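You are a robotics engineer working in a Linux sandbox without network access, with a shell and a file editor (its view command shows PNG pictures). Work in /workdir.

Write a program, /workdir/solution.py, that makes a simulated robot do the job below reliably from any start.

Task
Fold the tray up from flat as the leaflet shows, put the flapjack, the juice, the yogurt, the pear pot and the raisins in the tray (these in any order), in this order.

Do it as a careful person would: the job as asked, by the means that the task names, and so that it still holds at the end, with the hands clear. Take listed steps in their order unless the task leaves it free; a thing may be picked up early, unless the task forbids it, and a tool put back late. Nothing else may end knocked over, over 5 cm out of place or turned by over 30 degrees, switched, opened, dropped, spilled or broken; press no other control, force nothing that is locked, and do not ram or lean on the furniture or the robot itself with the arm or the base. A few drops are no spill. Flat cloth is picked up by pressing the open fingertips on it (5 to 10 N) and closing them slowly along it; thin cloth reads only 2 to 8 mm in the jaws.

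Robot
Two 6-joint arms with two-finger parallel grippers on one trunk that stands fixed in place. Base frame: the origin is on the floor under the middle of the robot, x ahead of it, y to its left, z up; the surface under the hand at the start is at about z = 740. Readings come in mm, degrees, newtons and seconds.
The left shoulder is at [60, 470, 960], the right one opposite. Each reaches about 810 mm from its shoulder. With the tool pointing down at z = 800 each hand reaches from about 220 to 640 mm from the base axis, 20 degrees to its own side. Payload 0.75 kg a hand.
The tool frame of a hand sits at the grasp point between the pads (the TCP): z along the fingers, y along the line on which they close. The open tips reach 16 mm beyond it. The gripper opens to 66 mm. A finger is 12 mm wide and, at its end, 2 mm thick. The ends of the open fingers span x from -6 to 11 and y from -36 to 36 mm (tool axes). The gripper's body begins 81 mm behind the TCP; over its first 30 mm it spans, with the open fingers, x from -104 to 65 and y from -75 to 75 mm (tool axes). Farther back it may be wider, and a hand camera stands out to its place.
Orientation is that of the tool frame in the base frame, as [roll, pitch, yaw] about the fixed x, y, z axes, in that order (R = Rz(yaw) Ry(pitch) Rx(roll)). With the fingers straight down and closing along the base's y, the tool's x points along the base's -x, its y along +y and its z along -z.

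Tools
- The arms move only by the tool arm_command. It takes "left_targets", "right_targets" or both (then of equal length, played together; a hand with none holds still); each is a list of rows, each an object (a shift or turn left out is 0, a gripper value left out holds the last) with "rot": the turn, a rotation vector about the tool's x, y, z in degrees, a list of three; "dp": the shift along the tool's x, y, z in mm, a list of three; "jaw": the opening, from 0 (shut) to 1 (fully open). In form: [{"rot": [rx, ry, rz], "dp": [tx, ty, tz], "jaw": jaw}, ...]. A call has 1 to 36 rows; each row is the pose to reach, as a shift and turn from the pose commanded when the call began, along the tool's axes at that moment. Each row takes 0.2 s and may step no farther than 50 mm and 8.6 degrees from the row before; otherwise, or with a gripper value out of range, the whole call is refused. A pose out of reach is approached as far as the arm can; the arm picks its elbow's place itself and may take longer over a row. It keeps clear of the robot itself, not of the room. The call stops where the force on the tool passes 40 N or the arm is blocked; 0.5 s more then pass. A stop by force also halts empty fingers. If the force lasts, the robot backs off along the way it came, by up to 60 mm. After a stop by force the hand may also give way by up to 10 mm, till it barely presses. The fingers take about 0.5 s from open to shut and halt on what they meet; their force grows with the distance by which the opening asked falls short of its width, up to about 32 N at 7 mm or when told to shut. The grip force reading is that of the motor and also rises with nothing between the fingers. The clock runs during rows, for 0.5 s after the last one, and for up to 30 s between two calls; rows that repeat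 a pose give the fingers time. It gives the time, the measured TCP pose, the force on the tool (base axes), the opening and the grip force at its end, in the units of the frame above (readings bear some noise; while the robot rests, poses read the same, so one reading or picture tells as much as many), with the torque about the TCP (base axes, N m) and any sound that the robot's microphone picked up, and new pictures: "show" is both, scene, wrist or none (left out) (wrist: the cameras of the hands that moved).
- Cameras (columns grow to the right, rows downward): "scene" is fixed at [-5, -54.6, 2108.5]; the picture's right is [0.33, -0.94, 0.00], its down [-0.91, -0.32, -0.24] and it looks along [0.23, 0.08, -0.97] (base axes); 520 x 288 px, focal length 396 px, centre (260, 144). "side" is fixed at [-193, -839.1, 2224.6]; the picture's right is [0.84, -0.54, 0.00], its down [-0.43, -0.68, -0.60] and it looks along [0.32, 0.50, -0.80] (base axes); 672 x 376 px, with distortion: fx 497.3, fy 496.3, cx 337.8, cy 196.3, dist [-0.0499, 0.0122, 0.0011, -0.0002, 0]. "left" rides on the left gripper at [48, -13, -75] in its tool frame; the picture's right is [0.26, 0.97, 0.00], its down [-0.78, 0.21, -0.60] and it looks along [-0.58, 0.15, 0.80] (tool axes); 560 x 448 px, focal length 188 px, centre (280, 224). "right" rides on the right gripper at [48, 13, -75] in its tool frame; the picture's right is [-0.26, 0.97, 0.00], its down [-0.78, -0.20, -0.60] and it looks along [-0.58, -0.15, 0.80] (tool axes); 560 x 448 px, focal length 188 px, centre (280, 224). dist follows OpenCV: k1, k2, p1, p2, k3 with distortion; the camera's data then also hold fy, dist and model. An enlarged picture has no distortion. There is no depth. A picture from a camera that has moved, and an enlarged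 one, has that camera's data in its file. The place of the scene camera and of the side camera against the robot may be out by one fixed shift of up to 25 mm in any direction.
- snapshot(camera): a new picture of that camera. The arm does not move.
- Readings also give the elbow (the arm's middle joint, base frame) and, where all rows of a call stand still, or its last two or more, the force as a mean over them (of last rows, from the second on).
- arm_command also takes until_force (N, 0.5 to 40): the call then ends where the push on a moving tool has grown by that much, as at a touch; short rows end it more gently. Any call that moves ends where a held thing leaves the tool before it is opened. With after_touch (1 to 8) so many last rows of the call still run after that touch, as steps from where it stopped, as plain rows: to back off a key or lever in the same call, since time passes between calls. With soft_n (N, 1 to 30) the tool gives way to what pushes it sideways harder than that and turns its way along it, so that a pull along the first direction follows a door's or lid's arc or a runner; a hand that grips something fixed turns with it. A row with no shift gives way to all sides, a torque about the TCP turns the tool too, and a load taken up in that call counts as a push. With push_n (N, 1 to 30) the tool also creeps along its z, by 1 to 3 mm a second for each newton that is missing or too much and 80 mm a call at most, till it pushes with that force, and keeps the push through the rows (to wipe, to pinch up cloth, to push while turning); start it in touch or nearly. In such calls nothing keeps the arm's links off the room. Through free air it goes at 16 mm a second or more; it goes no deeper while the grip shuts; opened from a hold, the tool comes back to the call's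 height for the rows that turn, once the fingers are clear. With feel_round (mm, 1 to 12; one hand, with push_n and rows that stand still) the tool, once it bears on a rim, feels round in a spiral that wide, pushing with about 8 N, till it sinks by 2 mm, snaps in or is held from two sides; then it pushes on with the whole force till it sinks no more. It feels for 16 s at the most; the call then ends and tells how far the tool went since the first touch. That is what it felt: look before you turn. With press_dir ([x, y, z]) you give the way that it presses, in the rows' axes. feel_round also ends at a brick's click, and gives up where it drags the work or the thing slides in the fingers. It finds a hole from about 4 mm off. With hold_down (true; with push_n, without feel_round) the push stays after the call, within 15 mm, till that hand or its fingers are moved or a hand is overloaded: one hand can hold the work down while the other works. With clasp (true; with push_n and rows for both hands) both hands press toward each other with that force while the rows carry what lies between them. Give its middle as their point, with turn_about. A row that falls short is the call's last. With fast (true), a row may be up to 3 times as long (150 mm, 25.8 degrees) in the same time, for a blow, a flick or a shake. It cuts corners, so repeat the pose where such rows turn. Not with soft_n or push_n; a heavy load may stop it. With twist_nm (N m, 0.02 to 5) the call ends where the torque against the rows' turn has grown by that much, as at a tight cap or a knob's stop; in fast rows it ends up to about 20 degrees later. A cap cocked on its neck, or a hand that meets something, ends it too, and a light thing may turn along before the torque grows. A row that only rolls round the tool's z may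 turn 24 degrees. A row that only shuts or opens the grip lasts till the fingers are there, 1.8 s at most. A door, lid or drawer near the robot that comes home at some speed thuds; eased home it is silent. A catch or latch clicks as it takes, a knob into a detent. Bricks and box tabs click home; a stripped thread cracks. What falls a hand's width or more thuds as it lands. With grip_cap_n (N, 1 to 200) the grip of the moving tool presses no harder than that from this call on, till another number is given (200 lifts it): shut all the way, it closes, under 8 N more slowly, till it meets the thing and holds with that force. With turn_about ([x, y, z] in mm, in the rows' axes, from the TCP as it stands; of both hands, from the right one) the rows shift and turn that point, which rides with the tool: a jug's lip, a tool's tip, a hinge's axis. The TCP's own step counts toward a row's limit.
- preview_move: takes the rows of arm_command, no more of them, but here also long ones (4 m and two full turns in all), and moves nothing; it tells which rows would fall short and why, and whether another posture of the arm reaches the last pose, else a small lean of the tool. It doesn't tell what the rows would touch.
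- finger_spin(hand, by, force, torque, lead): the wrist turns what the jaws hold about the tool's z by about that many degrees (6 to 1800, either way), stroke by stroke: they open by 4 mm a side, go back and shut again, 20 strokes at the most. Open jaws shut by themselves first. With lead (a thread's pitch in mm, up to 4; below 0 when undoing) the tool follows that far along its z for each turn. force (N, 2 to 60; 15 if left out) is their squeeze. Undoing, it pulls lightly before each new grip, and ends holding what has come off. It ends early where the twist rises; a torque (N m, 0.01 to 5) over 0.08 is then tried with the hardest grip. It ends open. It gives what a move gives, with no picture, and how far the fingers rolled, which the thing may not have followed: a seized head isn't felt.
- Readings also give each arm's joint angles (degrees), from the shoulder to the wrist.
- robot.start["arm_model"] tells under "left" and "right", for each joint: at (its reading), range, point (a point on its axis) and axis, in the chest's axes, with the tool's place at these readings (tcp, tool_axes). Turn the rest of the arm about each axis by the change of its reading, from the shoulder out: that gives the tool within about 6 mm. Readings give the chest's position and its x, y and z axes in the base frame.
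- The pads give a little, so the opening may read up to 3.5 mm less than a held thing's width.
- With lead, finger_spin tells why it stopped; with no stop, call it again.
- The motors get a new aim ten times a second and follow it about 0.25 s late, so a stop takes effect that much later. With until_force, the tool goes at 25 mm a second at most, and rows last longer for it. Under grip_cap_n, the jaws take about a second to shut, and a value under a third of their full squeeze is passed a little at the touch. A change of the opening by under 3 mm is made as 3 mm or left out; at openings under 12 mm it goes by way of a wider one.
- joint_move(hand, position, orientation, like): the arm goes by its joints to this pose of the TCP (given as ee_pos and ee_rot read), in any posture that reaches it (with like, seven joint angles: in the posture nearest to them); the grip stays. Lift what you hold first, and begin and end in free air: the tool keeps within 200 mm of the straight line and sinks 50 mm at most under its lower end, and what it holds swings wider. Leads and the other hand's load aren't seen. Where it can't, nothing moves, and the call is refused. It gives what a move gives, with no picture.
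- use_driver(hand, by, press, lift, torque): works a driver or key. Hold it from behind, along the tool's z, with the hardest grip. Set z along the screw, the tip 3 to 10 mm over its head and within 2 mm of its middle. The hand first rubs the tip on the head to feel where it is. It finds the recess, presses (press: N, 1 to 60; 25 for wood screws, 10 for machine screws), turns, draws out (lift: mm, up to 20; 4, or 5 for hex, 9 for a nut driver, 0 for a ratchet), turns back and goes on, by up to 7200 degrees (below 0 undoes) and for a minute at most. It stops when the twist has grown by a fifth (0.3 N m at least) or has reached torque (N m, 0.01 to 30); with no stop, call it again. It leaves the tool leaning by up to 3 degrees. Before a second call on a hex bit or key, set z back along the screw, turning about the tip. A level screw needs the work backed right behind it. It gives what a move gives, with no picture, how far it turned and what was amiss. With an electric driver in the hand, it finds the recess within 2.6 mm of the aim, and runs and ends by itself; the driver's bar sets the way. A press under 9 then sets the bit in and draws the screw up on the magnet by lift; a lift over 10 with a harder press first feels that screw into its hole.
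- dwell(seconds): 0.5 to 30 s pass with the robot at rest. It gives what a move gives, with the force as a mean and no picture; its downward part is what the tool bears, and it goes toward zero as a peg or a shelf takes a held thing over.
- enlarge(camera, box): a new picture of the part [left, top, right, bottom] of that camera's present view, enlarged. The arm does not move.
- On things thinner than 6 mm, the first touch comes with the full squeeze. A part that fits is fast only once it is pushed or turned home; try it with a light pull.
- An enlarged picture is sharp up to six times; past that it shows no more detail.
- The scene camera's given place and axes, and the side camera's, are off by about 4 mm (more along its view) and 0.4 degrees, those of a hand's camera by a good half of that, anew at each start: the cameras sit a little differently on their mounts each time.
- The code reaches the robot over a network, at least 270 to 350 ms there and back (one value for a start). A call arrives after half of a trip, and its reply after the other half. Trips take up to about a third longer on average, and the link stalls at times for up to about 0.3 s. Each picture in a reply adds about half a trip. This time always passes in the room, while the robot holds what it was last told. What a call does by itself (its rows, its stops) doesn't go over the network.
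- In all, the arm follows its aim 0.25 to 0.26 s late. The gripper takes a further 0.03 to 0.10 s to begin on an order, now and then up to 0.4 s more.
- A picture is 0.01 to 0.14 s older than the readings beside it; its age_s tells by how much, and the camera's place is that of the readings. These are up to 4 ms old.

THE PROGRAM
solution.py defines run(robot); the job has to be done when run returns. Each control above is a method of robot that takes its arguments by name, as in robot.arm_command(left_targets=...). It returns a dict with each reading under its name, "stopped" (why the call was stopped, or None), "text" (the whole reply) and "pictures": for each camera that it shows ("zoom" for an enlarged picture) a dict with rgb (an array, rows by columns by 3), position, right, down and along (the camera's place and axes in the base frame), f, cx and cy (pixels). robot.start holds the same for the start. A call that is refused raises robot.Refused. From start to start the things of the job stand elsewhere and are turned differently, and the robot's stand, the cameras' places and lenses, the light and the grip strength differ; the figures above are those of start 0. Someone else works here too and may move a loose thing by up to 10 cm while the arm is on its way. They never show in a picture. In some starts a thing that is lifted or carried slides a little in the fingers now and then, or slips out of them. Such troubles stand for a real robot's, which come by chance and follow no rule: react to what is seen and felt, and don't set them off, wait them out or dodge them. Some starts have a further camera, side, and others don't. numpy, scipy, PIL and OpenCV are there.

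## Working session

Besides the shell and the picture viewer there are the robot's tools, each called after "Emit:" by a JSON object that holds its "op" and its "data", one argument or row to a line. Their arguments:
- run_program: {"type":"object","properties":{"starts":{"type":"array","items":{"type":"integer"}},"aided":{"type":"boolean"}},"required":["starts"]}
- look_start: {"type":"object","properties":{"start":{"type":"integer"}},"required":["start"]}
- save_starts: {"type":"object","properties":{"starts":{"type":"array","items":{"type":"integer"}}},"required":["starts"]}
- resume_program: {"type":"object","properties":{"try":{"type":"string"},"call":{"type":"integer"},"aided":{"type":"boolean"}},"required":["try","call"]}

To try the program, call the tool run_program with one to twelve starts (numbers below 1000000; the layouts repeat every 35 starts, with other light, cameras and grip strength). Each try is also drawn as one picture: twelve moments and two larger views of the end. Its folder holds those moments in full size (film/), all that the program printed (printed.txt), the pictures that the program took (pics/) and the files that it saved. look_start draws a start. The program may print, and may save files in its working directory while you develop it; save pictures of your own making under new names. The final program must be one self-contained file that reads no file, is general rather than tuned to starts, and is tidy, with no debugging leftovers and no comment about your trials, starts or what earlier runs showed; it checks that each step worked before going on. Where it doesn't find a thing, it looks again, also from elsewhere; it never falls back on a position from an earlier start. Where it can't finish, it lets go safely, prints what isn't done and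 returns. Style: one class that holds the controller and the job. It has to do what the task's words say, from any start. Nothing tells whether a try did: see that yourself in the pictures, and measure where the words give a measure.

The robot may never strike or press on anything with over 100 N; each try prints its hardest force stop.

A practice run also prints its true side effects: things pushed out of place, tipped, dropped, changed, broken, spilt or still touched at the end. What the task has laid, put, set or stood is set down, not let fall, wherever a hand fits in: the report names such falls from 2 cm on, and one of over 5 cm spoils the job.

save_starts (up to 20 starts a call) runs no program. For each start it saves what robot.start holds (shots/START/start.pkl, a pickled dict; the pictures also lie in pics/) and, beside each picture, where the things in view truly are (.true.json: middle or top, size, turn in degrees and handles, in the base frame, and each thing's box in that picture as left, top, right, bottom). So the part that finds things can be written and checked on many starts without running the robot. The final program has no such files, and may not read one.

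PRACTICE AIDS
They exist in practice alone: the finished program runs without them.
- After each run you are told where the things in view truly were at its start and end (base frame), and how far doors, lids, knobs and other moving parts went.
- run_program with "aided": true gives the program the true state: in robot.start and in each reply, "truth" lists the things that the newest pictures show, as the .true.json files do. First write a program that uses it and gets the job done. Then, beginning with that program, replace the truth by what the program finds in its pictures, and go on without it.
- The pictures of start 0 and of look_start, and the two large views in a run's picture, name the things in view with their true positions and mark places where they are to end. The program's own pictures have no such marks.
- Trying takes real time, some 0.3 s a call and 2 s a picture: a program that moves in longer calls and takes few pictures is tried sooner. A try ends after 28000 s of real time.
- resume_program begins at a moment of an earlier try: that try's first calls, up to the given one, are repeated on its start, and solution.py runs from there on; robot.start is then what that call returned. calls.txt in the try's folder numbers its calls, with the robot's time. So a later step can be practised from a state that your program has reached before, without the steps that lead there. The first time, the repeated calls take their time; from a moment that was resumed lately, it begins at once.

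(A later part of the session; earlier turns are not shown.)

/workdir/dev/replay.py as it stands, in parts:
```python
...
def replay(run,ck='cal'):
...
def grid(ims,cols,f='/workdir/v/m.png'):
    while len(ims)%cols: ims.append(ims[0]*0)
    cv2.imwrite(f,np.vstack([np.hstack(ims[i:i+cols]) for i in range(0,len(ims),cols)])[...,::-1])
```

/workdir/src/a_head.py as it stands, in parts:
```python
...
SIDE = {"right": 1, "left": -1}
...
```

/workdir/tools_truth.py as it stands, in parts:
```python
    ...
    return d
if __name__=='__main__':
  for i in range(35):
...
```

```bash
cd /workdir && cat src/f_foods.py; cat dev/hooks.py dev/replay.py dev/all.py last.sh sum.sh
```

```text
    # ---------------------------------------------------------------- handling the foods

    def obstacles(self, held):
        blocks = [block(*PLATE)]
        for name, food in self.foods.items():
            if name != held:
                half = np.array(FOODS[name].size) / 2
                blocks.append(block(-half, half, food.position, food.R, half[0] if FOODS[name].profile else 0))
        if self.tray.folds:
            blocks += [block(*wall, self.tray.centre, about_z(self.tray.yaw)) for wall in WALLS]
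        return blocks

    def clearance(self, points, blocks):
        """The least distance of the points from the blocks and from the leaflet, which leans back."""
        ahead = points[:, 0] - tan(LEAFLET_LEAN) * (points[:, 2] - TABLE)
        far = ahead > self.back[:, 0].min() - 30
        gaps = np.hypot(np.maximum(self.back[:, 0] - ahead[far, None], 0) * cos(LEAFLET_LEAN), self.back[:, 1] - points[far, 1:2])
        return min(distance(points, blocks), gaps.min(initial=30) - 5)

    def strain(self, hand, p, R, opening, blocks, margin):
        """What speaks against this pose of the hand, as a cost; infinite if it is unusable."""
        q = self.solve(hand, p, R, margin=5)
        if q is None or q[4] < 12 or q[2] < 25 or self.solve(hand, p + 70 * UP, R) is None:
            return np.inf
        body, (read_p, read_R) = hand_points(hand, opening), forward(hand, q)
        points = p + body @ R.T
        gap = min(self.clearance(points, blocks), distance(read_p + body @ read_R.T, [block(*PLATE)]) - 4)
        if gap < 2.5 or points[body[:, 2] < -60, 2].min() < TABLE + 20:
            return np.inf
        return 4 * max(margin - gap, 0) + 0.5 * max(55 - q[2], 0) + 0.5 * max(15 - np.abs(q[:, None] - RANGE).min(), 0)

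    def pick_pose(self, name, grasp):
        """The TCP pose of a grasp on the food as it lies now, the fingertips just clear of the ground."""
        food = self.foods[name]
        R, p = food.R @ grasp.R, food.position + food.R @ grasp.place
        lowest = (p + finger(1, OPENING)[::3] @ R.T)[:, 2].min()
        return p + max(self.ground(food.position) + 3 - lowest, 0) * UP, R

    def ground(self, point):
        """The height of the table, or of the tray's floor, under the point."""
        return TABLE + 2.8 * self.in_tray(point)

    def grasps(self, name):
        """The best grasp, in the food's own frame, for each hand, lean and width."""
        kind, food, blocks, best = FOODS[name], self.foods[name], self.obstacles(name), {}
        height = min(kind.grip - kind.size[2] / 2, np.inf if food.R[2, 2] > 0.9 else 8)
        for hand, heading, lean in product(SIDE, range(0, 360, 15 if kind.profile else 90), range(-50, 51, 10)):
            width = kind.size[heading % 180 == 0]
            tool = about_z(heading) @ axes(-UP, [-1, 0, 0]) @ about_y(lean)
            for slack, back, surcharge in ((24, 0, 0), (12, 8, 30)):
                grasp = SimpleNamespace(hand=hand, width=width, opening=min(width + slack, OPENING),
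                                        R=tool, place=height * UP - back * tool[:, 2])
                p, R = self.pick_pose(name, grasp)
                grasp.cost = surcharge + 0.5 * abs(lean) + 0.8 * (width - kind.size[1]) + 0.03 * abs(p[1] + 470 * SIDE[hand])
                rival = best.get((hand, lean, width), (np.inf,))[0]
                if grasp.cost < rival and width < OPENING - 8 and R[2, 2] < -cos(55) and abs(R[2, 1]) < 0.1:
                    grasp.cost += self.strain(hand, p, R, grasp.opening, blocks, 16)
                    if grasp.cost < rival:
                        best[hand, lean, width] = grasp.cost, grasp
        return [grasp for _, grasp in best.values()]

    def route(self, name, grasp, middle, spin):
        """TCP poses that take the held food level from its place to `middle`, upright and turned by `spin`."""
        food, (p, R) = self.foods[name], self.pick_pose(name, grasp)
        righting = np.cross(food.R[:, 2], UP)
        righting = righting / (np.linalg.norm(righting) + 1e-9) * np.degrees(np.arccos(np.clip(food.R[2, 2], -1, 1)))
        steps = max(np.linalg.norm(middle - food.position) / 25, abs(spin) / 15, np.linalg.norm(righting) / 15)
        poses = []
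        for u in np.linspace(0, 1, int(steps) + 2):
            turned = about_z(u * spin) @ turn(u * righting)
            poses.append((food.position + u * (middle - food.position) + turned @ (p - food.position), turned @ R))
        return poses

    def least_lifts(self, name, grasp, poses, blocks):
        """How high each pose has to be for the hand and a sagging food to pass clear; None if they cannot."""
        food, (p, R) = self.foods[name], poses[0]
        points = food.position + food_points(name) @ food.R.T
        load = np.vstack([hand_points(grasp.hand, grasp.width), (points - p) @ R, (points - 12 * UP - p) @ R])
        lift, lifts = 25, []
        for p, R in poses:
            margin = min(14, 2 + 0.3 * np.linalg.norm(p - poses[0][0]), 2 + 0.3 * np.linalg.norm(p - poses[-1][0]))
            points = p + load @ R.T
            while lift < 140 and (points[:, 2].min() + lift < TABLE + 10 or self.clearance(points + lift * UP, blocks) < margin):
                lift += 10
            lifts.append(lift)
        lifts = lifts[1:] + lifts[-1:]
        joints = [self.solve(grasp.hand, p + lift * UP, R, margin=4) for (p, R), lift in zip(poses, lifts)]
        usable = lift < 140 and all(q is not None and q[4] > 8 for q in joints) and np.abs(np.diff(joints, axis=0)).max() < 40
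        return lifts if usable else None

    def plan(self, name, spots):
        """The cheapest way to take the food to one of the spots, each a cost, a place and the allowed yaws."""
        kind, food, blocks = FOODS[name], self.foods[name], self.obstacles(name)
        options, best = [], SimpleNamespace(cost=np.inf)
        for grasp in self.grasps(name):
            upright = self.route(name, grasp, food.position, 0)[-1]
            yaw = bearing((upright[1] @ grasp.R.T)[:, 0])
            for cost, place, yaws in spots:
                spins = np.arange(-270, 271, 15) if kind.profile or not yaws else \
                    [wrap(wanted - yaw, 180) + half for wanted in yaws for half in (-180, 0, 180)]
                options += [(grasp.cost + cost + 0.05 * abs(spin), grasp, upright, place, spin) for spin in spins]
        for cost, grasp, (p, R), place, spin in sorted(options, key=lambda option: option[0])[:12000]:
            if cost >= best.cost:
                break
            middle = np.r_[place[:2], self.ground(place) + kind.size[2] / 2]
            p, R = middle + about_z(spin) @ (p - food.position), about_z(spin) @ R
            cost += self.strain(grasp.hand, p, R, min(grasp.width + 10, OPENING), blocks, 10)
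            if cost < best.cost:
                gap = distance(middle + food_points(name) @ (R @ grasp.R.T).T, blocks)
                cost += 4 * max(10 - gap, 0) if gap > 3 else np.inf
            if cost < best.cost:
                lifts = self.least_lifts(name, grasp, self.route(name, grasp, middle, spin), blocks)
                cost += 0.12 * max(lifts[-1] - (85 if self.in_tray(middle) else 25), 0) if lifts else np.inf
            if cost < best.cost:
                best = SimpleNamespace(cost=cost, grasp=grasp, middle=middle, spin=spin, lifts=lifts)
        if best.cost == np.inf:
            raise Setback(f"there is no safe way to move the {name}")
        return best

    def locate(self, name):
        """Makes sure that the food has a known place."""
        if name not in self.foods:
            self.survey([name])
        if name not in self.foods:
            raise Setback(f"the {name} is not in sight")

    def still_there(self, name, hand):
        """Looks at the food again and tells whether it is where the plan has it."""
        before = self.foods.pop(name)
        if not self.recognise(name, [self.look(hand)]):
            self.rise(hand)
            self.recognise(name, [self.look_at(hand, np.r_[before.position[:2], TABLE], 320)])
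            self.locate(name)
            return False
        now = self.foods[name]
        if FOODS[name].profile and now.R[:, 2] @ before.R[:, 2] > 0.999:
            now.R = before.R
        elif not FOODS[name].profile and np.trace(now.R @ before.R.T) < 1:
            now.R = about_z(180) @ now.R
        return np.linalg.norm(now.position - before.position) < 10 and np.linalg.norm(turn_vector(now.R @ before.R.T)) < 8

    def approach(self, name, spots):
        """Brings a hand just above the food, following it if it has been moved; gives the plan."""
        for _ in range(5):
            plan = self.plan(name, spots)
            hand, food = plan.grasp.hand, self.foods[name]
            p, R = self.pick_pose(name, plan.grasp)
            near = np.r_[(p + R @ TIPS)[:2], (food.position + food_points(name) @ food.R.T)[:, 2].max() + 22]
            high = self.above(hand, near + R[:, 2] / R[2, 2] * (TABLE + SAFE_HEIGHT - near[2]), R)
            self.use(hand)
            self.jump(hand, high, R)
            if self.still_there(name, hand):
                self.move(hand, goal(high, R, plan.grasp.opening), goal(near), free=True)
                if self.still_there(name, hand):
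                    return plan
            print("MOVED", name, food.position, self.foods[name].position)
        raise Setback(f"the {name} does not stay in one place")

    def above(self, hand, tip, R):
        """The place at a safe height over the tip, drawn toward the shoulder if the arm is too short there."""
        inward = unit(np.r_[60 - tip[0], -470 * SIDE[hand] - tip[1], 0])
        places = [np.r_[tip[:2], TABLE + SAFE_HEIGHT] + back * inward for back in range(0, 100, 10)]
        return next((place for place in places if self.solve(hand, place - R @ TIPS, R) is not None), places[0])

    def rise(self, hand):
        """Takes the empty hand straight up to a safe height and opens it."""
        self.steer(hand)
        tip, R = self.aimed(hand), self.arms[hand].aim[1]
        if tip[2] < TABLE + SAFE_HEIGHT - 15:
            self.move(hand, goal(push=np.zeros(3)), goal(tip + min(60, TABLE + SAFE_HEIGHT - tip[2]) * UP), goal(self.above(hand, tip, R)))
        if self.arms[hand].jaw < OPENING:
            self.grip(hand, OPENING)

    def carry(self, name, spots):
        """Picks the food up and sets it down upright on one of the spots, or puts it back if the tray has been moved."""
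        plan = self.approach(name, spots)
        grasp, hand, food = plan.grasp, plan.grasp.hand, self.foods[name]
        tips = [(p + R @ TIPS, R) for p, R in self.route(name, grasp, plan.middle, plan.spin)]
        way = [goal(tip + lift * UP, R) for (tip, R), lift in zip(tips, plan.lifts)]
        (pick, R), (place, turned) = tips[0], tips[-1]
        self.note_plan(name, plan)
        try:
            self.move(hand, goal(np.r_[pick[:2], self.aimed(hand)[2] - 14], R, grasp.opening), free=True, step=10)
            self.move(hand, goal(pick), step=12)
            width = self.grip(hand, 0, FOODS[name].squeeze)
            if not grasp.width - 10 < width < grasp.width + 4:
                raise Setback(f"the fingers close to {width:.0f} mm on the {name}")
            self.note("held", hand)
            sunk = (pick[2] - self.tip(hand)[2]) * UP
            self.move(hand, goal(pick + 10 * UP), *way, free=True, step=20)
            middle = plan.middle
            if self.tray.locked and self.in_tray(middle):
                slot = self.from_tray(middle)
                self.follow_tray(self.look(hand))
                middle = self.spot("right", *slot)
            if np.linalg.norm(middle - plan.middle) > 12:
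                self.move(hand, *way[::-1], free=True, step=20)
                self.set_down(hand, pick - sunk)
                raise Setback("the tray has been moved")
            self.set_down(hand, place - sunk + middle - plan.middle)
            food.position, food.R = middle, turned @ grasp.R.T
        finally:
            self.grip(hand, min(grasp.width + 10, OPENING))
            self.rise(hand)
        view = self.look(hand)
        self.recognise(name, [view])
        self.note_food(name, hand)
        if not shows(view, name, food) or self.foods[name].R[2, 2] < 0.9:
            raise Setback(f"the {name} does not stand where it was put")

    def set_down(self, hand, tip):
        self.move(hand, goal(np.r_[tip[:2], self.aimed(hand)[2] - 5]), goal(tip + 12 * UP), step=15)
        self.note("low", hand)
        self.move(hand, goal(tip - 1.5 * UP), step=4)
        self.note("down", hand)

    def in_the_way(self, name, position, room):
        half = np.array(FOODS[name].size) / 2
        return distance(np.array([[*position[:2], TABLE + 2 * half[2]], [*position[:2], TABLE]]), room) - np.hypot(*half[:2]) < 10

    def table_spots(self, name, room):
        """Bare places outside the room, those near the food and far from the others first."""
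        others, here = self.obstacles(name), self.foods[name].position
        spots = [(0.04 * np.linalg.norm(place - here) + 0.3 * max(100 - distance(place[None], others), 0), place, None)
                 for place in self.bare if place[0] < 540 and not self.in_the_way(name, place, room)]
        return sorted(spots, key=lambda spot: spot[0])[:60:2]

    def tray_spots(self, name):
        """Places in the tray: across its middle for the flapjack, near a corner for the others."""
        slots, yaws = ([(0, 0)], [90]) if name == "flapjack" else (product((-55, 55), (-31, 31)), [0, 90])
        return [(0.5 * np.hypot(dx, dy), self.spot("right", x + dx, y + dy, 0), [self.tray.yaw + yaw for yaw in yaws])
                for x, y in slots for dx, dy in product((-6, 0, 6), repeat=2)]

    def clear_room(self, room):
        """Moves every food that stands in these blocks to a bare place nearby, the tallest first."""
        for name in 5 * list(FOODS)[::-1]:
            if name in self.foods and self.in_the_way(name, self.foods[name].position, room):
                with self.attempt():
                    self.carry(name, self.table_spots(name, room))


# ======================================================================= development hooks
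import pickle, os, sys
from scipy.spatial import cKDTree
np.set_printoptions(precision=1, suppress=True, linewidth=200, legacy='1.25')
_print=print
def print(*a):
    if os.environ.get('FAKE'): return _print(*a)
    with open('dbg.txt','a') as f: _print(*a,file=f)
CAL={31:{'right':[0.52,0.87,-1.27,-2.19,1.68,2.36],'left':[0.27,0.54,-1.13,-1.75,1.87,-1.23]},
     4:{'right':[-1.99,-0.6,0.45,4.73,0.25,2.78],'left':[1.58,-0.89,1.71,-1.86,-3.89,-4.34]}}
def _box(lo,hi,d=9):
    g=np.stack(np.meshgrid(*[np.linspace(a,b,max(2,int((b-a)/d)+1)) for a,b in zip(lo,hi)]),-1).reshape(-1,3)
    return g[np.any((g==lo)|(g==hi),1)]
def _cloud(hand,jaw):
    P=[_box((-20,-76,-100),(20,76,-75)),_box((-25,-30,-200),(25,30,-100)),_box((-104,-22,-150),(-60,22,-105)),_box((-60,-12,-140),(-25,12,-115)),
       _box((40,0,-100),(65,26,-72))*[1,SIDE[hand],1]]
    for z in np.linspace(16,-75,12):
        w=min(5.5+(16-z)*.32,22); t=min(2+(16-z)*.44,30)
        P+=[np.array([[2.5+a*w,s*(jaw/2+b*t),z] for a in(-1,0,1) for b in(0,1) for s in(1,-1)])]
    return np.vstack(P)
def _body(hand,p,R,jaw):
    q=inverse(hand,p,R); s=SIDE[hand]; A=about_z(s*q[0])@about_y(q[1]); e=np.array([60,-470*s,960.])+A@[59.6,0,300]; w=p-200*R[:,2]
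    ring=np.array([[cos(a),sin(a),0] for a in range(0,360,45)])*27@(A@about_y(q[2])).T
    return np.vstack([p+_cloud(hand,jaw)@R.T]+[e+(w-e)*u+ring for u in np.linspace(0,1.05,25)])
def true_folds(T):
    flip=abs(wrap(T['tray']['yaw']+90))>90; F={}
    g=lambda n:T.get('tray '+n,{}).get('now',0)
    for s in(1,-1):
        w='back' if (s==1)!=flip else 'front'; F['wall',s]=g(w+' wall')
        for h in SIDE:
            e=OTHER[h] if flip else h; F['ear',h,s]=g(f'{e} {w} ear'); F['outer',h]=g(e+' outer wall'); F['top',h]=g(e+' wall top'); F['inner',h]=g(e+' inner wall')
    return F
def short(n): return ''.join(w[0] for w in n.replace('tray ','').split())
class Calls:
    def __init__(s,r,n): s.r=r; s.n=n; s.log=[]; s.start=r.start; s.Refused=r.Refused
    def __getattr__(s,k):
        def f(**kw):
            s.n+=1; rep=getattr(s.r,k)(**kw)
            if k in('snapshot','enlarge'): s.log.append((s.n,k,kw,rep))
            for ln in rep.get('text','').split('\n') if k!='preview_move' else []:
                if any(w in ln for w in('out of reach','stopped','sound','heard','click')): print('   !!',s.n,ln[:220])
            return rep
        return f
class Dev(TrayPacker):
    quiet=False; full=False
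    def __init__(s,robot):
        if all(h in robot.start.get('pictures',{}) for h in SIDE): super().__init__(robot)
        else: s.robot=robot
        s.known={}; s.worst={}; s.packed=set(); s.trouble=None
    def prepare(s): super().prepare(); print('tray',s.tray,'t',s.reply['t']); s.save('survey')
    def place_blank(s): super().place_blank(); s.save('slid')
    def fold_tray(s): super().fold_tray(); s.save('folded')
    def carry(s,name,spots): s.save(str(s.robot.n),False); print('CARRY',name,s.robot.n); super().carry(name,spots)
    def note_view(s,view,seen,quality,pairs): print('view',view.camera,view.joints,seen,round(quality,2),len(pairs.share),pairs.sought)
    def note_plan(s,name,plan):
        g=plan.grasp; print('PLAN',name,g.hand,'w',g.width,'lean',round(np.degrees(np.arccos(-g.R[2,2]))),'gcost',round(g.cost),'cost',round(plan.cost),'from',s.foods[name].position,'to',plan.middle,'spin',round(plan.spin),'lift',plan.lifts[0],plan.lifts[-1],'t',s.reply['t'])
    def note_food(s,name,hand):
        t={t['name']:t for t in s.robot.log[-1][3].get('truth',[])}.get(name,{}); f=s.foods[name]; print('  seen',name,f.position,round(bearing(f.R[:,0])),round(f.R[2,2],1),round(f.score,2),'true',t.get('centre'),t.get('yaw'),t.get('tilt'))
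    def true_folds(s):
        return true_folds(s.known)
    def cheat_inspect(s,hand,tag=''):
        s.stand_by(hand); v=s.look(hand); s.known.update({t['name']:t for t in s.robot.log[-1][3].get('truth',[])}); s.truth('scene'); F=s.true_folds(); sh=tray_shape(F)
        x,_,q=fit('tray',lambda x:[(v,placed(sh,*x))],np.r_[s.tray.centre[:2],s.tray.yaw],np.array([10,10,3]),(14,8,4,3)); s.set_tray(x); s.tray.folds=F
        t=s.known['tray']; print('INSPECT',tag,hand,s.robot.n-1,x,round(q,2),t['centre'],t['yaw'],[round(F[k]) for k in sorted(F,key=str)],'t',s.reply['t'])
    def inspect(s,hand): s.cheat_inspect(hand); s.save(str(s.robot.n),False)
    def find_blank(s,hand):
        want=np.r_[s.tray.centre[:2],s.tray.yaw]; super().find_blank(hand); t={t['name']:t for t in s.robot.log[-1][3].get('truth',[])}.get('tray',{}); print('BLANK',hand,'meant',want,'seen',s.tray.centre[:2],round(s.tray.yaw,1),t.get('centre'),t.get('yaw'),'t',s.reply['t'])
    def cheat_cal(s,st):
        for h in SIDE: s.arms[h].offsets=np.array(CAL[st][h]); s.resync(h)
    def truth(s,*cams):
        out={}
        for c in cams: out.update({t['name']:t for t in s.robot.snapshot(camera=c).get('truth',[])})
        s.known.update(out); return out
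    def cheat_tray(s,*cams):
        t=s.truth(*cams) if cams else {t['name']:t for t in s.robot.start['truth']}
        if 'tray' not in t: t=s.truth('side','scene')
        t=t['tray']; s.flip=abs(wrap(t['yaw']+90))>90
        s.tray=SimpleNamespace(centre=np.array([*t['centre'][:2],TABLE]),yaw=wrap(t['yaw']+90,180)-90)
    def note(s,tag,hand):
        if s.quiet: return
        if tag in('over','around','held','low','down') and sys._getframe(1).f_code.co_name in('carry','set_down'):
            R=s.true_pose(hand)[1]; e=s.tip(hand)-s.aimed(hand); return print(f'{s.robot.n:3d} {tag:7s} err',e,'y',round(e@R[:,1],1),'z',round(s.tip(hand)[2]-TABLE,1),'w',s.reply[hand+'_grip_width'],s.reply[hand+'_finger_force'])
        t=s.truth(hand); s.robot.log.pop(); A=about_z(s.tray.yaw).T; m=np.array([SIDE[hand],1,1])
        tr=t.get('tray')
        print(f'{s.robot.n:3d} {tag:9s}',hand[0],'tip',m*(A@(s.tip(hand)-s.tray.centre)),'err',m*(A@(s.tip(hand)-s.aimed(hand))),'F',m*(A@s.reply[hand+'_ft_force']),'w',s.reply[hand+'_grip_width'],
              ' '.join(f"{short(n)}={v['now']:.0f}" for n,v in sorted(t.items()) if abs(v.get('now',0))>1),('|',*map(int,tr['centre']),int(tr['yaw'])) if tr and s.full else '')
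    def lead(s,hand,rows,free):
        o=OTHER[hand]; tree=cKDTree(_body(o,*s.arms[o].aim,s.arms[o].jaw)); who=sys._getframe(2).f_code.co_name
        f=sys._getframe(1)
        while f.f_code.co_name in('move','move_together','<dictcomp>'): f=f.f_back
        who=f.f_code.co_name
        for p,R,j,_ in rows:
            q=inverse(hand,p,R)
            if q is None: continue
            B=_body(hand,p,R,j); d=tree.query(B)[0].min(); far=B[np.linalg.norm(B-p-R@TIPS,axis=1)>60]
            plate=np.min(np.hypot(np.maximum(B[:,0]-170,0),np.maximum(B[:,2]-833,0)))
            v=np.array([d,far[:,2].min()-TABLE,plate,np.min(np.minimum(q-RANGE[:,0],RANGE[:,1]-q)),q[4],606-np.linalg.norm(p-200*R[:,2]-[60,-470*SIDE[hand],960])])
            if os.environ.get('FAKE'): s.__dict__.setdefault('swept',[]).append(B)
            k=(who,hand); s.worst[k]=np.minimum(s.worst.get(k,v),v)
        return super().lead(hand,rows,free)
    def report(s):
        print('clearances: hands table plate joint q5 reach')
        for k,v in s.worst.items(): print('  ',k,np.round(v))
        np.save('/tmp/swept.npy',np.vstack(s.swept))
    def save(s,name,say=True):
        d={k:v for k,v in s.__dict__.items() if k not in('robot','reply')}; d['reply']={k:v for k,v in s.reply.items() if k!='pictures'}
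        pickle.dump((s.robot.n,d),open(f'ck_{name}.pkl','wb'))
        if say: print('== checkpoint',name,'call',s.robot.n)
    def load(s,run,name):
        s.robot.n,d=pickle.load(open(f'/workdir/runs/{run}/ck_{name}.pkl','rb')); s.__dict__.update(d); s.worst={}
    def view(s,*cams,half=260):
        for c in cams:
            pic=s.robot.start['pictures'].get(c) or s.robot.snapshot(camera=c)['pictures'][c]; d=s.tray.centre+30*UP-pic['position']; z=d@pic['along']
            u,v=pic['cx']+pic['f']*(d@pic['right'])/z,pic['cy']+pic['f']*(d@pic['down'])/z; k=half*pic['f']/z; H,W=pic['rgb'].shape[:2]
            s.robot.enlarge(camera=c,box=[int(max(0,u-k*W/H)),int(max(0,v-k)),int(min(W,u+k*W/H)),int(min(H,v+k))])
def run(robot):
    job=Dev(Calls(robot,0))
    try: exp(job)
    except Setback as e: print('SETBACK',e); _print('SETBACK',e)
    finally:
        if os.environ.get('FAKE'): job.report()
        else: pickle.dump((robot.start,job.robot.log),open('log.pkl','wb'))
import sys,glob,pickle,time
exec(''.join(open(f).read() for f in sorted(glob.glob('/workdir/src/*.py'))).replace('self.setup()','pass'))
np.set_printoptions(precision=1, suppress=True, linewidth=200, legacy="1.25")
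class Rep:
    def snapshot(s,camera): return s.cur
def replay(run,ck='cal'):
    st,log=pickle.load(open(f'/workdir/runs/{run}/log.pkl','rb')); r=Rep(); r.start=st
    n,d=pickle.load(open(f'/workdir/runs/{run}/ck_{ck}.pkl','rb'))
    j=TrayPacker.__new__(TrayPacker); j.robot=r; j.__dict__.update(d); V=[]; T={}
    for n,k,kw,rep in log:
        T.update({t['name']:t for t in rep.get('truth',[])})
        if k=='snapshot' and kw['camera'] in SIDE:
            r.cur=rep; h=kw['camera']; j.arms[h].jaw=rep.get(h+'_grip_width',66); v=j.look(h); v.n=n; v.rgb=rep['pictures'][h]['rgb']; v.truth={t['name']:t for t in rep.get('truth',[])}; V.append(v)
    return j,V,T
def draw(v,parts,col=(255,255,0),im=None,k=2):
    if im is None: im=cv2.resize(v.rgb,None,fx=k,fy=k,interpolation=cv2.INTER_CUBIC)
    for p in parts: cv2.polylines(im,[cv2.convexHull((((np.clip(project(v,p),-1e4,1e4)+.5)*k-.5)*16).astype(np.int32))],1,col,1,16,4)
    return im
def grid(ims,cols,f='/workdir/v/m.png'):
    while len(ims)%cols: ims.append(ims[0]*0)
    cv2.imwrite(f,np.vstack([np.hstack(ims[i:i+cols]) for i in range(0,len(ims),cols)])[...,::-1])
def exp(j): j.run(); print('END',j.packed,j.trouble,j.reply['t'])
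#!/bin/bash
cd /workdir; n=$(ls runs | tail -1 | cut -d_ -f1); for d in runs/${n}_*; do echo "--- $d"; cut -c1-${W:-190} $d/dbg.txt | grep -E "${1:-.}"; done
#!/bin/bash
date; W=170 /workdir/last.sh "SETBACK|STEP|HEIGHT|END|MOVED|BLANK|!!|Not done${1:+|$1}" | sed -E "s/; the commanded.*//; s/[()',]//g" | awk '/^STEP/{printf "%s:%s%s ",$2,substr($3,1,1),$4; next}{print}'
```

```bash
cd /workdir && grep -E "INSPECT|STEP" runs/054_start15/dbg.txt | cut -c1-200; ls runs | tail -25; cat > dev/i0.py <<'E'
exec(open('/workdir/dev/replay.py').read())
import re
def inspects(run):
    j,V,T=replay(run,'survey'); byn={v.n:v for v in V}; out=[]
    keys=sorted([('wall',s) for s in(1,-1)]+[('ear',h,s) for h in SIDE for s in(1,-1)]+[(c,h) for c in('outer','top','inner') for h in SIDE],key=str)
    step=''
    for ln in open(f'/workdir/runs/{run}/dbg.txt'):
        if ln.startswith('STEP'): step=ln[5:].strip()
        if ln.startswith('INSPECT'):
            m=re.match(r'INSPECT\s+(\w+) (\d+) \[(.*?)\] (\S+) (\[.*?\]) (\S+) (\[.*?\])',ln)
            v=byn[int(m[2])]; v.pose=np.array(m[3].split(),float); v.F=dict(zip(keys,eval(m[7]))); v.step=step; v.run=run; step=''; out.append(v)
    return j,out
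if __name__=='__main__':
    j,V=inspects(sys.argv[1])
    ims=[]
    for v in V:
        im=v.rgb[20:350,80:480].copy(); cv2.putText(im,f'{v.n} {v.camera[0]} {v.step}',(3,14),0,.45,(255,255,0),1); ims.append(im)
    grid(ims,5)
E
python3 dev/i0.py 054_start15
```

```text
INSPECT  right 230 [400.4 -45.1 -90.9] 0.67 [401.0, -47.0, 741.0] -91.0 [0, 0, 0, 0, 0, 0, 0, 0, 0, 0, 0, 0] t 366.1
STEP lift_ear ('right', 1)
INSPECT  right 240 [399.8 -42.6 -89.9] 0.59 [400.0, -44.0, 741.0] -90.0 [0, 0, 0, 39, 0, 0, 0, 0, 0, 0, 0, 0] t 383.4
STEP start_wall ('right', 1)
INSPECT  right 251 [399.4 -41.9 -89.9] 0.67 [400.0, -44.0, 741.0] -90.0 [0, 0, 0, 13, 0, 0, 0, 0, 0, 0, 0, 22] t 406.1
STEP raise_wall ('right', 1)
INSPECT  right 266 [397.  -42.6 -91. ] 0.6 [398.0, -44.0, 741.0] -91.0 [0, -11, 0, -18, 0, 0, 0, 0, 0, 0, 0, 86] t 446.9
INSPECT  right 275 [395.5 -40.7 -91. ] 0.69 [397.0, -42.0, 741.0] -91.0 [0, -11, 0, -15, 0, 0, 0, 0, 0, 0, 0, 86] t 460.0
STEP lift_ear ('right', -1)
INSPECT  right 285 [395.5 -37.6 -91.5] 0.56 [396.0, -39.0, 741.0] -92.0 [0, -11, 41, -15, 0, 0, 0, 0, 0, 0, 0, 86] t 476.8
STEP start_wall ('right', -1)
INSPECT  right 296 [395.7 -36.9 -91.3] 0.69 [397.0, -39.0, 741.0] -92.0 [0, -11, 14, -15, 0, 0, 0, 0, 0, 0, 24, 86] t 500.3
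STEP raise_wall ('right', -1)
INSPECT  right 311 [396.4 -38.2 -90.9] 0.65 [397.0, -38.0, 741.0] -91.0 [-25, -11, -28, -15, 0, 0, 0, 0, 0, 0, 90, 86] t 540.8
STEP fold_ear ('right', 1)
INSPECT  right 321 [396.5 -37.5 -90.9] 0.77 [397.0, -39.0, 741.0] -91.0 [-25, -11, -25, 80, 0, 0, 0, 0, 0, 0, 90, 83] t 561.7
STEP fold_ear ('right', -1)
INSPECT  right 331 [397.8 -36.1 -90.6] 0.77 [399.0, -37.0, 741.0] -91.0 [-25, -11, 83, 80, 0, 0, 0, 0, 0, 0, 87, 83] t 582.4
INSPECT  left 340 [398.5 -35.1 -90.6] 0.75 [399.0, -39.0, 741.0] -91.0 [-25, -11, 83, 80, 0, 0, 0, 0, 0, 0, 87, 83] t 598.4
STEP fold_ear ('left', 1)
INSPECT  left 350 [398.2 -35.5 -90.6] 0.75 [399.0, -40.0, 741.0] -91.0 [-25, 82, 83, 80, 0, 0, 0, 0, 0, 0, 87, 83] t 619.2
STEP fold_ear ('left', -1)
INSPECT  left 360 [398.  -35.3 -90.6] 0.76 [399.0, -40.0, 741.0] -91.0 [81, 82, 83, 80, 0, 0, 0, 0, 0, 0, 89, 83] t 640.1
STEP lift_flap ('left',)
INSPECT  left 370 [398.1 -36.5 -91. ] 0.57 [399.0, -41.0, 741.0] -91.0 [81, 82, 83, 80, 29, 0, 0, 0, 26, 0, 89, 83] t 656.7
STEP raise_end ('left',)
INSPECT  left 386 [398.3 -36.8 -91.1] 0.41 [399.0, -41.0, 741.0] -91.0 [83, 82, 83, 80, 12, 0, 87, 0, 10, 0, 85, 82] t 684.3
STEP lock_end ('left',)
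INSPECT  left 402 [397.2 -35.8 -90.9] 0.79 [398.0, -40.0, 741.0] -91.0 [90, 90, 83, 80, 98, 0, 90, 0, 81, 0, 88, 88] t 711.9
INSPECT  left 410 [397.4 -35.8 -90.9] 0.79 [398.0, -40.0, 741.0] -91.0 [90, 90, 83, 80, 88, 0, 90, 0, 91, 0, 88, 88] t 727.2
INSPECT  right 419 [397.2 -36.3 -91.1] 0.69 [398.0, -38.0, 741.0] -92.0 [90, 90, 83, 80, 88, 0, 90, 0, 91, 0, 88, 88] t 743.1
STEP lift_flap ('right',)
INSPECT  right 429 [396.8 -35.  -90.7] 0.5 [398.0, -36.0, 741.0] -91.0 [90, 90, 83, 80, 88, 36, 90, 0, 91, 23, 88, 88] t 759.8
STEP raise_end ('right',)
INSPECT  right 445 [396.2 -52.3 -90.5] 0.45 [397.0, -35.0, 741.0] -91.0 [90, 90, 86, 86, 88, 17, 90, 90, 91, 21, 88, 88] t 787.1
STEP lock_end ('right',)
INSPECT  right 461 [393.2 -39.1 -91.1] 0.76 [394.0, -40.0, 741.0] -91.0 [90, 90, 90, 90, 88, 103, 89, 90, 91, 76, 88, 88] t 814.3
INSPECT  right 469 [392.8 -39.2 -91.1] 0.68 [394.0, -40.0, 741.0] -91.0 [90, 90, 90, 90, 88, 88, 90, 90, 91, 91, 89, 89] t 829.2
043_start31
044_start31
045_start11
045_start27
045_start31
046_start11
046_start15
046_start23
046_start27
047_start15
047_start23
047_start27
048_start15
048_start23
048_start27
049_start27
050_start27
051_start27
052_start15
052_start23
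052_start3
053_start15
054_start15
054_start23
054_start3
```

View /workdir/v/m.png

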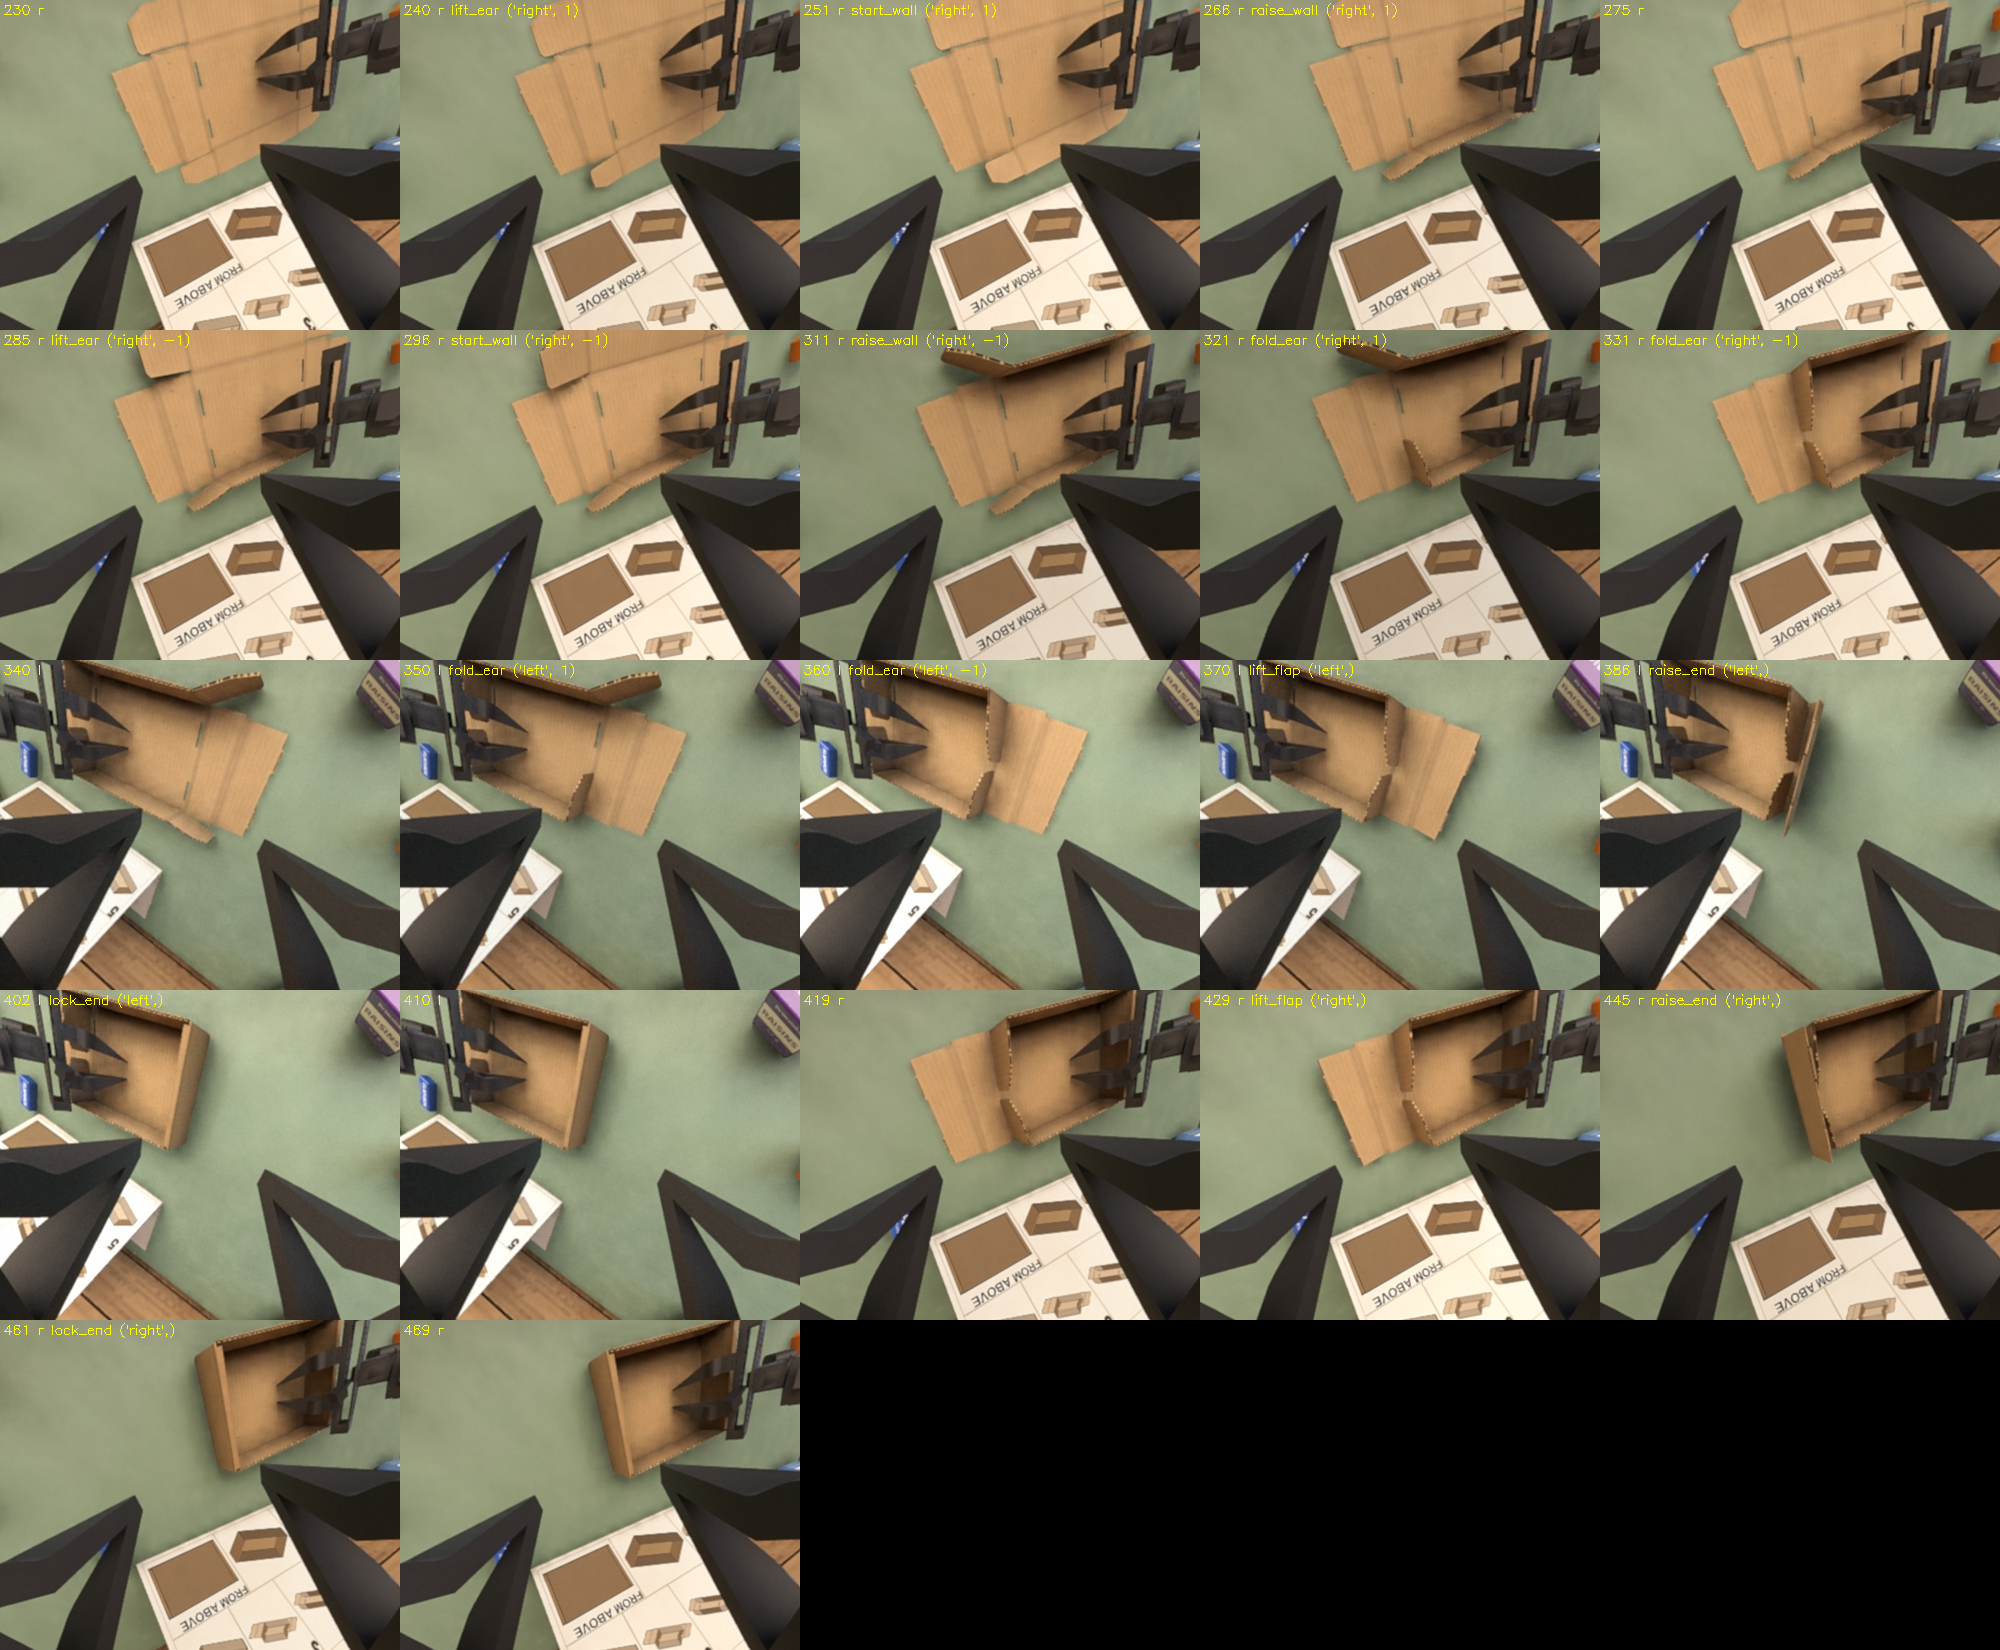

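```bash
cd /workdir && grep -E "FOLLOW|SETBACK|PLAN|seen |MOVED|CARRY" runs/054_start15/dbg.txt | cut -c1-210 | sed -E 's/array//g' | head -120
```

```text
CARRY juice 48
PLAN juice left w 38 lean 0 gcost 6 cost 10 from [389.7 285.1 792.5] to [380.  380.  792.5] spin 0 lift 25 25 t 77.1
  seen juice [382.4 380.9 792.5] 107 1.0 0.83 true [386.0, 377.0, 792.0] -74.0 0
CARRY raisins 62
MOVED raisins [203.5 178.5 776. ] [203.6 179.  776. ]
MOVED raisins [203.6 179.  776. ] [203.3 178.5 776. ]
MOVED raisins [203.3 178.5 776. ] [203.1 178.8 776. ]
SETBACK a move ended early: out of reach
CARRY pear pot 89
PLAN pear pot right w 56 lean 0 gcost 1 cost 5 from [ 388.  -429.9  764. ] to [ 360. -500.  764.] spin 0 lift 25 25 t 144.4
  seen pear pot [ 361.5 -500.6  764. ] -2 1.0 0.95 true [360.0, -502.0, 764.0] -44.0 0
CARRY flapjack 105
PLAN flapjack right w 36 lean 0 gcost 11 cost 21 from [ 515.8 -145.9  751. ] to [ 520. -380.  751.] spin 0 lift 25 35 t 165.8
  seen flapjack [ 520.7 -381.7  751. ] 161 1.0 0.94 true [521.0, -384.0, 751.0] -20.0 0
CARRY raisins 119
SETBACK a move ended early: out of reach
CARRY raisins 123
SETBACK a move ended early: out of reach
CARRY raisins 128
SETBACK a move ended early: out of reach
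CARRY raisins 133
SETBACK a move ended early: out of reach
CARRY raisins 138
SETBACK a move ended early: out of reach
CARRY raisins 143
SETBACK a move ended early: out of reach
CARRY raisins 148
SETBACK a move ended early: out of reach
CARRY raisins 153
SETBACK a move ended early: out of reach
CARRY raisins 158
SETBACK a move ended early: out of reach
BLANK left meant [398.  -45.  -93.2] seen [391.1 -49.4] -96.6 [392.0, -53.0, 741.0] -97.0 t 275.9
CARRY raisins 174
MOVED raisins [203.9 178.4 776. ] [203.7 178.9 776. ]
MOVED raisins [203.7 178.9 776. ] [203.6 179.  776. ]
PLAN raisins left w 24 lean 50 gcost 84 cost 89 from [202.9 176.7 776. ] to [280. 260. 776.] spin 15 lift 25 25 t 302.6
  seen raisins [280. 260. 776.] 64 1.0 0.81 true [286.0, 259.0, 776.0] -116.0 0
BLANK left meant [381.8 -48.9 -90. ] seen [379.5 -49.4] -90.4 [380.0, -53.0, 742.0] -91.0 t 336.1
BLANK left meant [398.  -45.  -90.4] seen [400.1 -43.4] -90.7 [401.0, -46.0, 741.0] -91.0 t 351.9
FOLLOW right [392.8 -39.2 -91.1] [(([393.9, -38.4, -91. ]), 0.98, 207), (([393.9, -38.4, -91. ]), 0.98, 207)]
CARRY flapjack 477
PLAN flapjack right w 36 lean 0 gcost 3 cost 4 from [ 520.7 -381.9  751. ] to [393.9 -38.4 753.8] spin 19 lift 25 85 t 849.1
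FOLLOW right [393.9 -38.4 -91. ] [(([392.8, -37.6, -90.9]), 0.71, 219), (([392.8, -37.6, -90.9]), 0.71, 219)]
  seen flapjack [391.7 -35.4 751. ] -1 1.0 0.97 true [394.0, -38.0, 754.0] -2.0 0
CARRY pear pot 492
PLAN pear pot right w 56 lean 10 gcost 6 cost 13 from [ 361.  -500.8  764. ] to [416.9 -92.9 766.8] spin -45 lift 25 85 t 880.2
FOLLOW right [392.8 -37.6 -90.9] [(([393.8, -38.6, -90.8]), 0.9, 164), (([393.8, -38.6, -90.8]), 0.9, 164)]
  seen pear pot [419.4 -94.  764. ] 0 1.0 0.91 true [419.0, -95.0, 767.0] -91.0 0
CARRY raisins 507
PLAN raisins left w 24 lean 0 gcost 6 cost 10 from [282.7 261.7 776. ] to [363.5  16.9 778.8] spin -64 lift 25 85 t 911.8
FOLLOW left [393.8 -38.6 -90.8] [(([392.5, -35.5, -91. ]), 0.88, 229), (([392.5, -35.5, -91. ]), 0.88, 229)]
  seen raisins [363.2  18.8 776. ] 0 1.0 0.96 true [365.0, 15.0, 779.0] 180.0 0
CARRY yogurt 523
PLAN yogurt right w 42 lean 0 gcost 2 cost 5 from [ 265.9 -416.7  783. ] to [354.5 -89.9 785.8] spin 0 lift 25 85 t 942.0
FOLLOW right [392.5 -35.5 -91. ] [(([394.4, -38.2, -91. ]), 0.78, 222), (([394.4, -38.2, -91. ]), 0.78, 222)]
  seen yogurt [358.6 -93.1 783. ] -1 1.0 0.88 true [358.0, -94.0, 786.0] -124.0 0
CARRY juice 539
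PLAN juice left w 38 lean 10 gcost 8 cost 10 from [382.3 380.5 792.5] to [426.3  16.3 795.3] spin -18 lift 25 85 t 973.7
FOLLOW left [394.4 -38.2 -91. ] [(([396.8, -38.2, -91.3]), 0.93, 111), (([395.7, -85.3, -91.3]), 0.8, 133)]
SETBACK the tray has been moved
FOLLOW right [395.7 -85.3 -91.3] [(([393.5, -85.2, -90.8]), 0.29, 64), (([394.6, -38.3, -91. ]), 0.96, 218)]
CARRY juice 558
PLAN juice left w 38 lean 10 gcost 8 cost 10 from [382.7 382.5 792.5] to [426.5  16.2 795.3] spin -18 lift 25 85 t 1015.5
FOLLOW left [394.6 -38.3 -91. ] [(([396.5, -38.3, -91.4]), 0.86, 107), (([395.5, -83. , -91.4]), 0.79, 129)]
SETBACK the tray has been moved
FOLLOW right [395.5 -83.  -91.4] [(([393.5, -83. , -90.9]), 0.29, 65), (([394.4, -38.1, -91. ]), 0.97, 219)]
CARRY juice 579
PLAN juice left w 38 lean 10 gcost 8 cost 10 from [385.7 381.6 792.5] to [426.3  16.3 795.3] spin -19 lift 25 85 t 1061.2
FOLLOW left [394.4 -38.1 -91. ] [(([396.5, -38.2, -91.4]), 0.91, 108), (([395.4, -83.6, -91.3]), 0.85, 133)]
SETBACK the tray has been moved
FOLLOW right [395.4 -83.6 -91.3] [(([393.3, -83.5, -90.8]), 0.3, 64), (([394.2, -38.2, -91. ]), 0.97, 220)]
CARRY juice 598
PLAN juice left w 38 lean 10 gcost 8 cost 10 from [386.6 383.4 792.5] to [426.2  16.3 795.3] spin -19 lift 25 85 t 1103.0
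FOLLOW left [394.2 -38.2 -91. ] [(([396.5, -38.2, -91.3]), 0.92, 108), (([395.4, -83.1, -91.3]), 0.91, 131)]
SETBACK the tray has been moved
FOLLOW right [395.4 -83.1 -91.3] [(([393.5, -83. , -90.9]), 0.29, 65), (([394.4, -38.5, -91. ]), 0.97, 219)]
CARRY juice 617
PLAN juice left w 38 lean 10 gcost 8 cost 10 from [388.9 383.7 792.5] to [426.4  16.  795.3] spin -21 lift 25 85 t 1144.9
FOLLOW left [394.4 -38.5 -91. ] [(([396.5, -38.5, -91.3]), 0.94, 109), (([395.5, -83.3, -91.3]), 0.84, 132)]
SETBACK the tray has been moved
FOLLOW right [395.5 -83.3 -91.3] [(([393.5, -83.2, -90.9]), 0.29, 65), (([394.5, -38.5, -91. ]), 0.97, 219)]
CARRY juice 636
PLAN juice left w 38 lean 10 gcost 8 cost 10 from [390.3 385.  792.5] to [426.4  16.  795.3] spin -21 lift 25 85 t 1187.0
FOLLOW left [394.5 -38.5 -91. ] [(([396.6, -38.5, -91.2]), 0.95, 110), (([395.7, -83.3, -91.3]), 0.83, 133)]
SETBACK the tray has been moved
FOLLOW right [395.7 -83.3 -91.3] [(([393.8, -83.2, -90.9]), 0.29, 64), (([394.7, -38.1, -91. ]), 0.97, 219)]
CARRY juice 655
PLAN juice left w 38 lean 10 gcost 8 cost 10 from [391.6 386.2 792.5] to [426.6  16.3 795.3] spin -21 lift 25 85 t 1229.0
FOLLOW left [394.7 -38.1 -91. ] [(([396.4, -38.2, -91.3]), 0.94, 109), (([395.2, -88. , -91.4]), 0.76, 131)]
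  seen juice [429.8  12.7 792.5] 89 1.0 0.72 true [431.0, 11.0, 795.0] -91.0 0
FOLLOW right [396.4 -38.2 -91.3] [(([394.8, -38. , -91. ]), 0.97, 209), (([394.8, -38. , -91. ]), 0.97, 209)]
```

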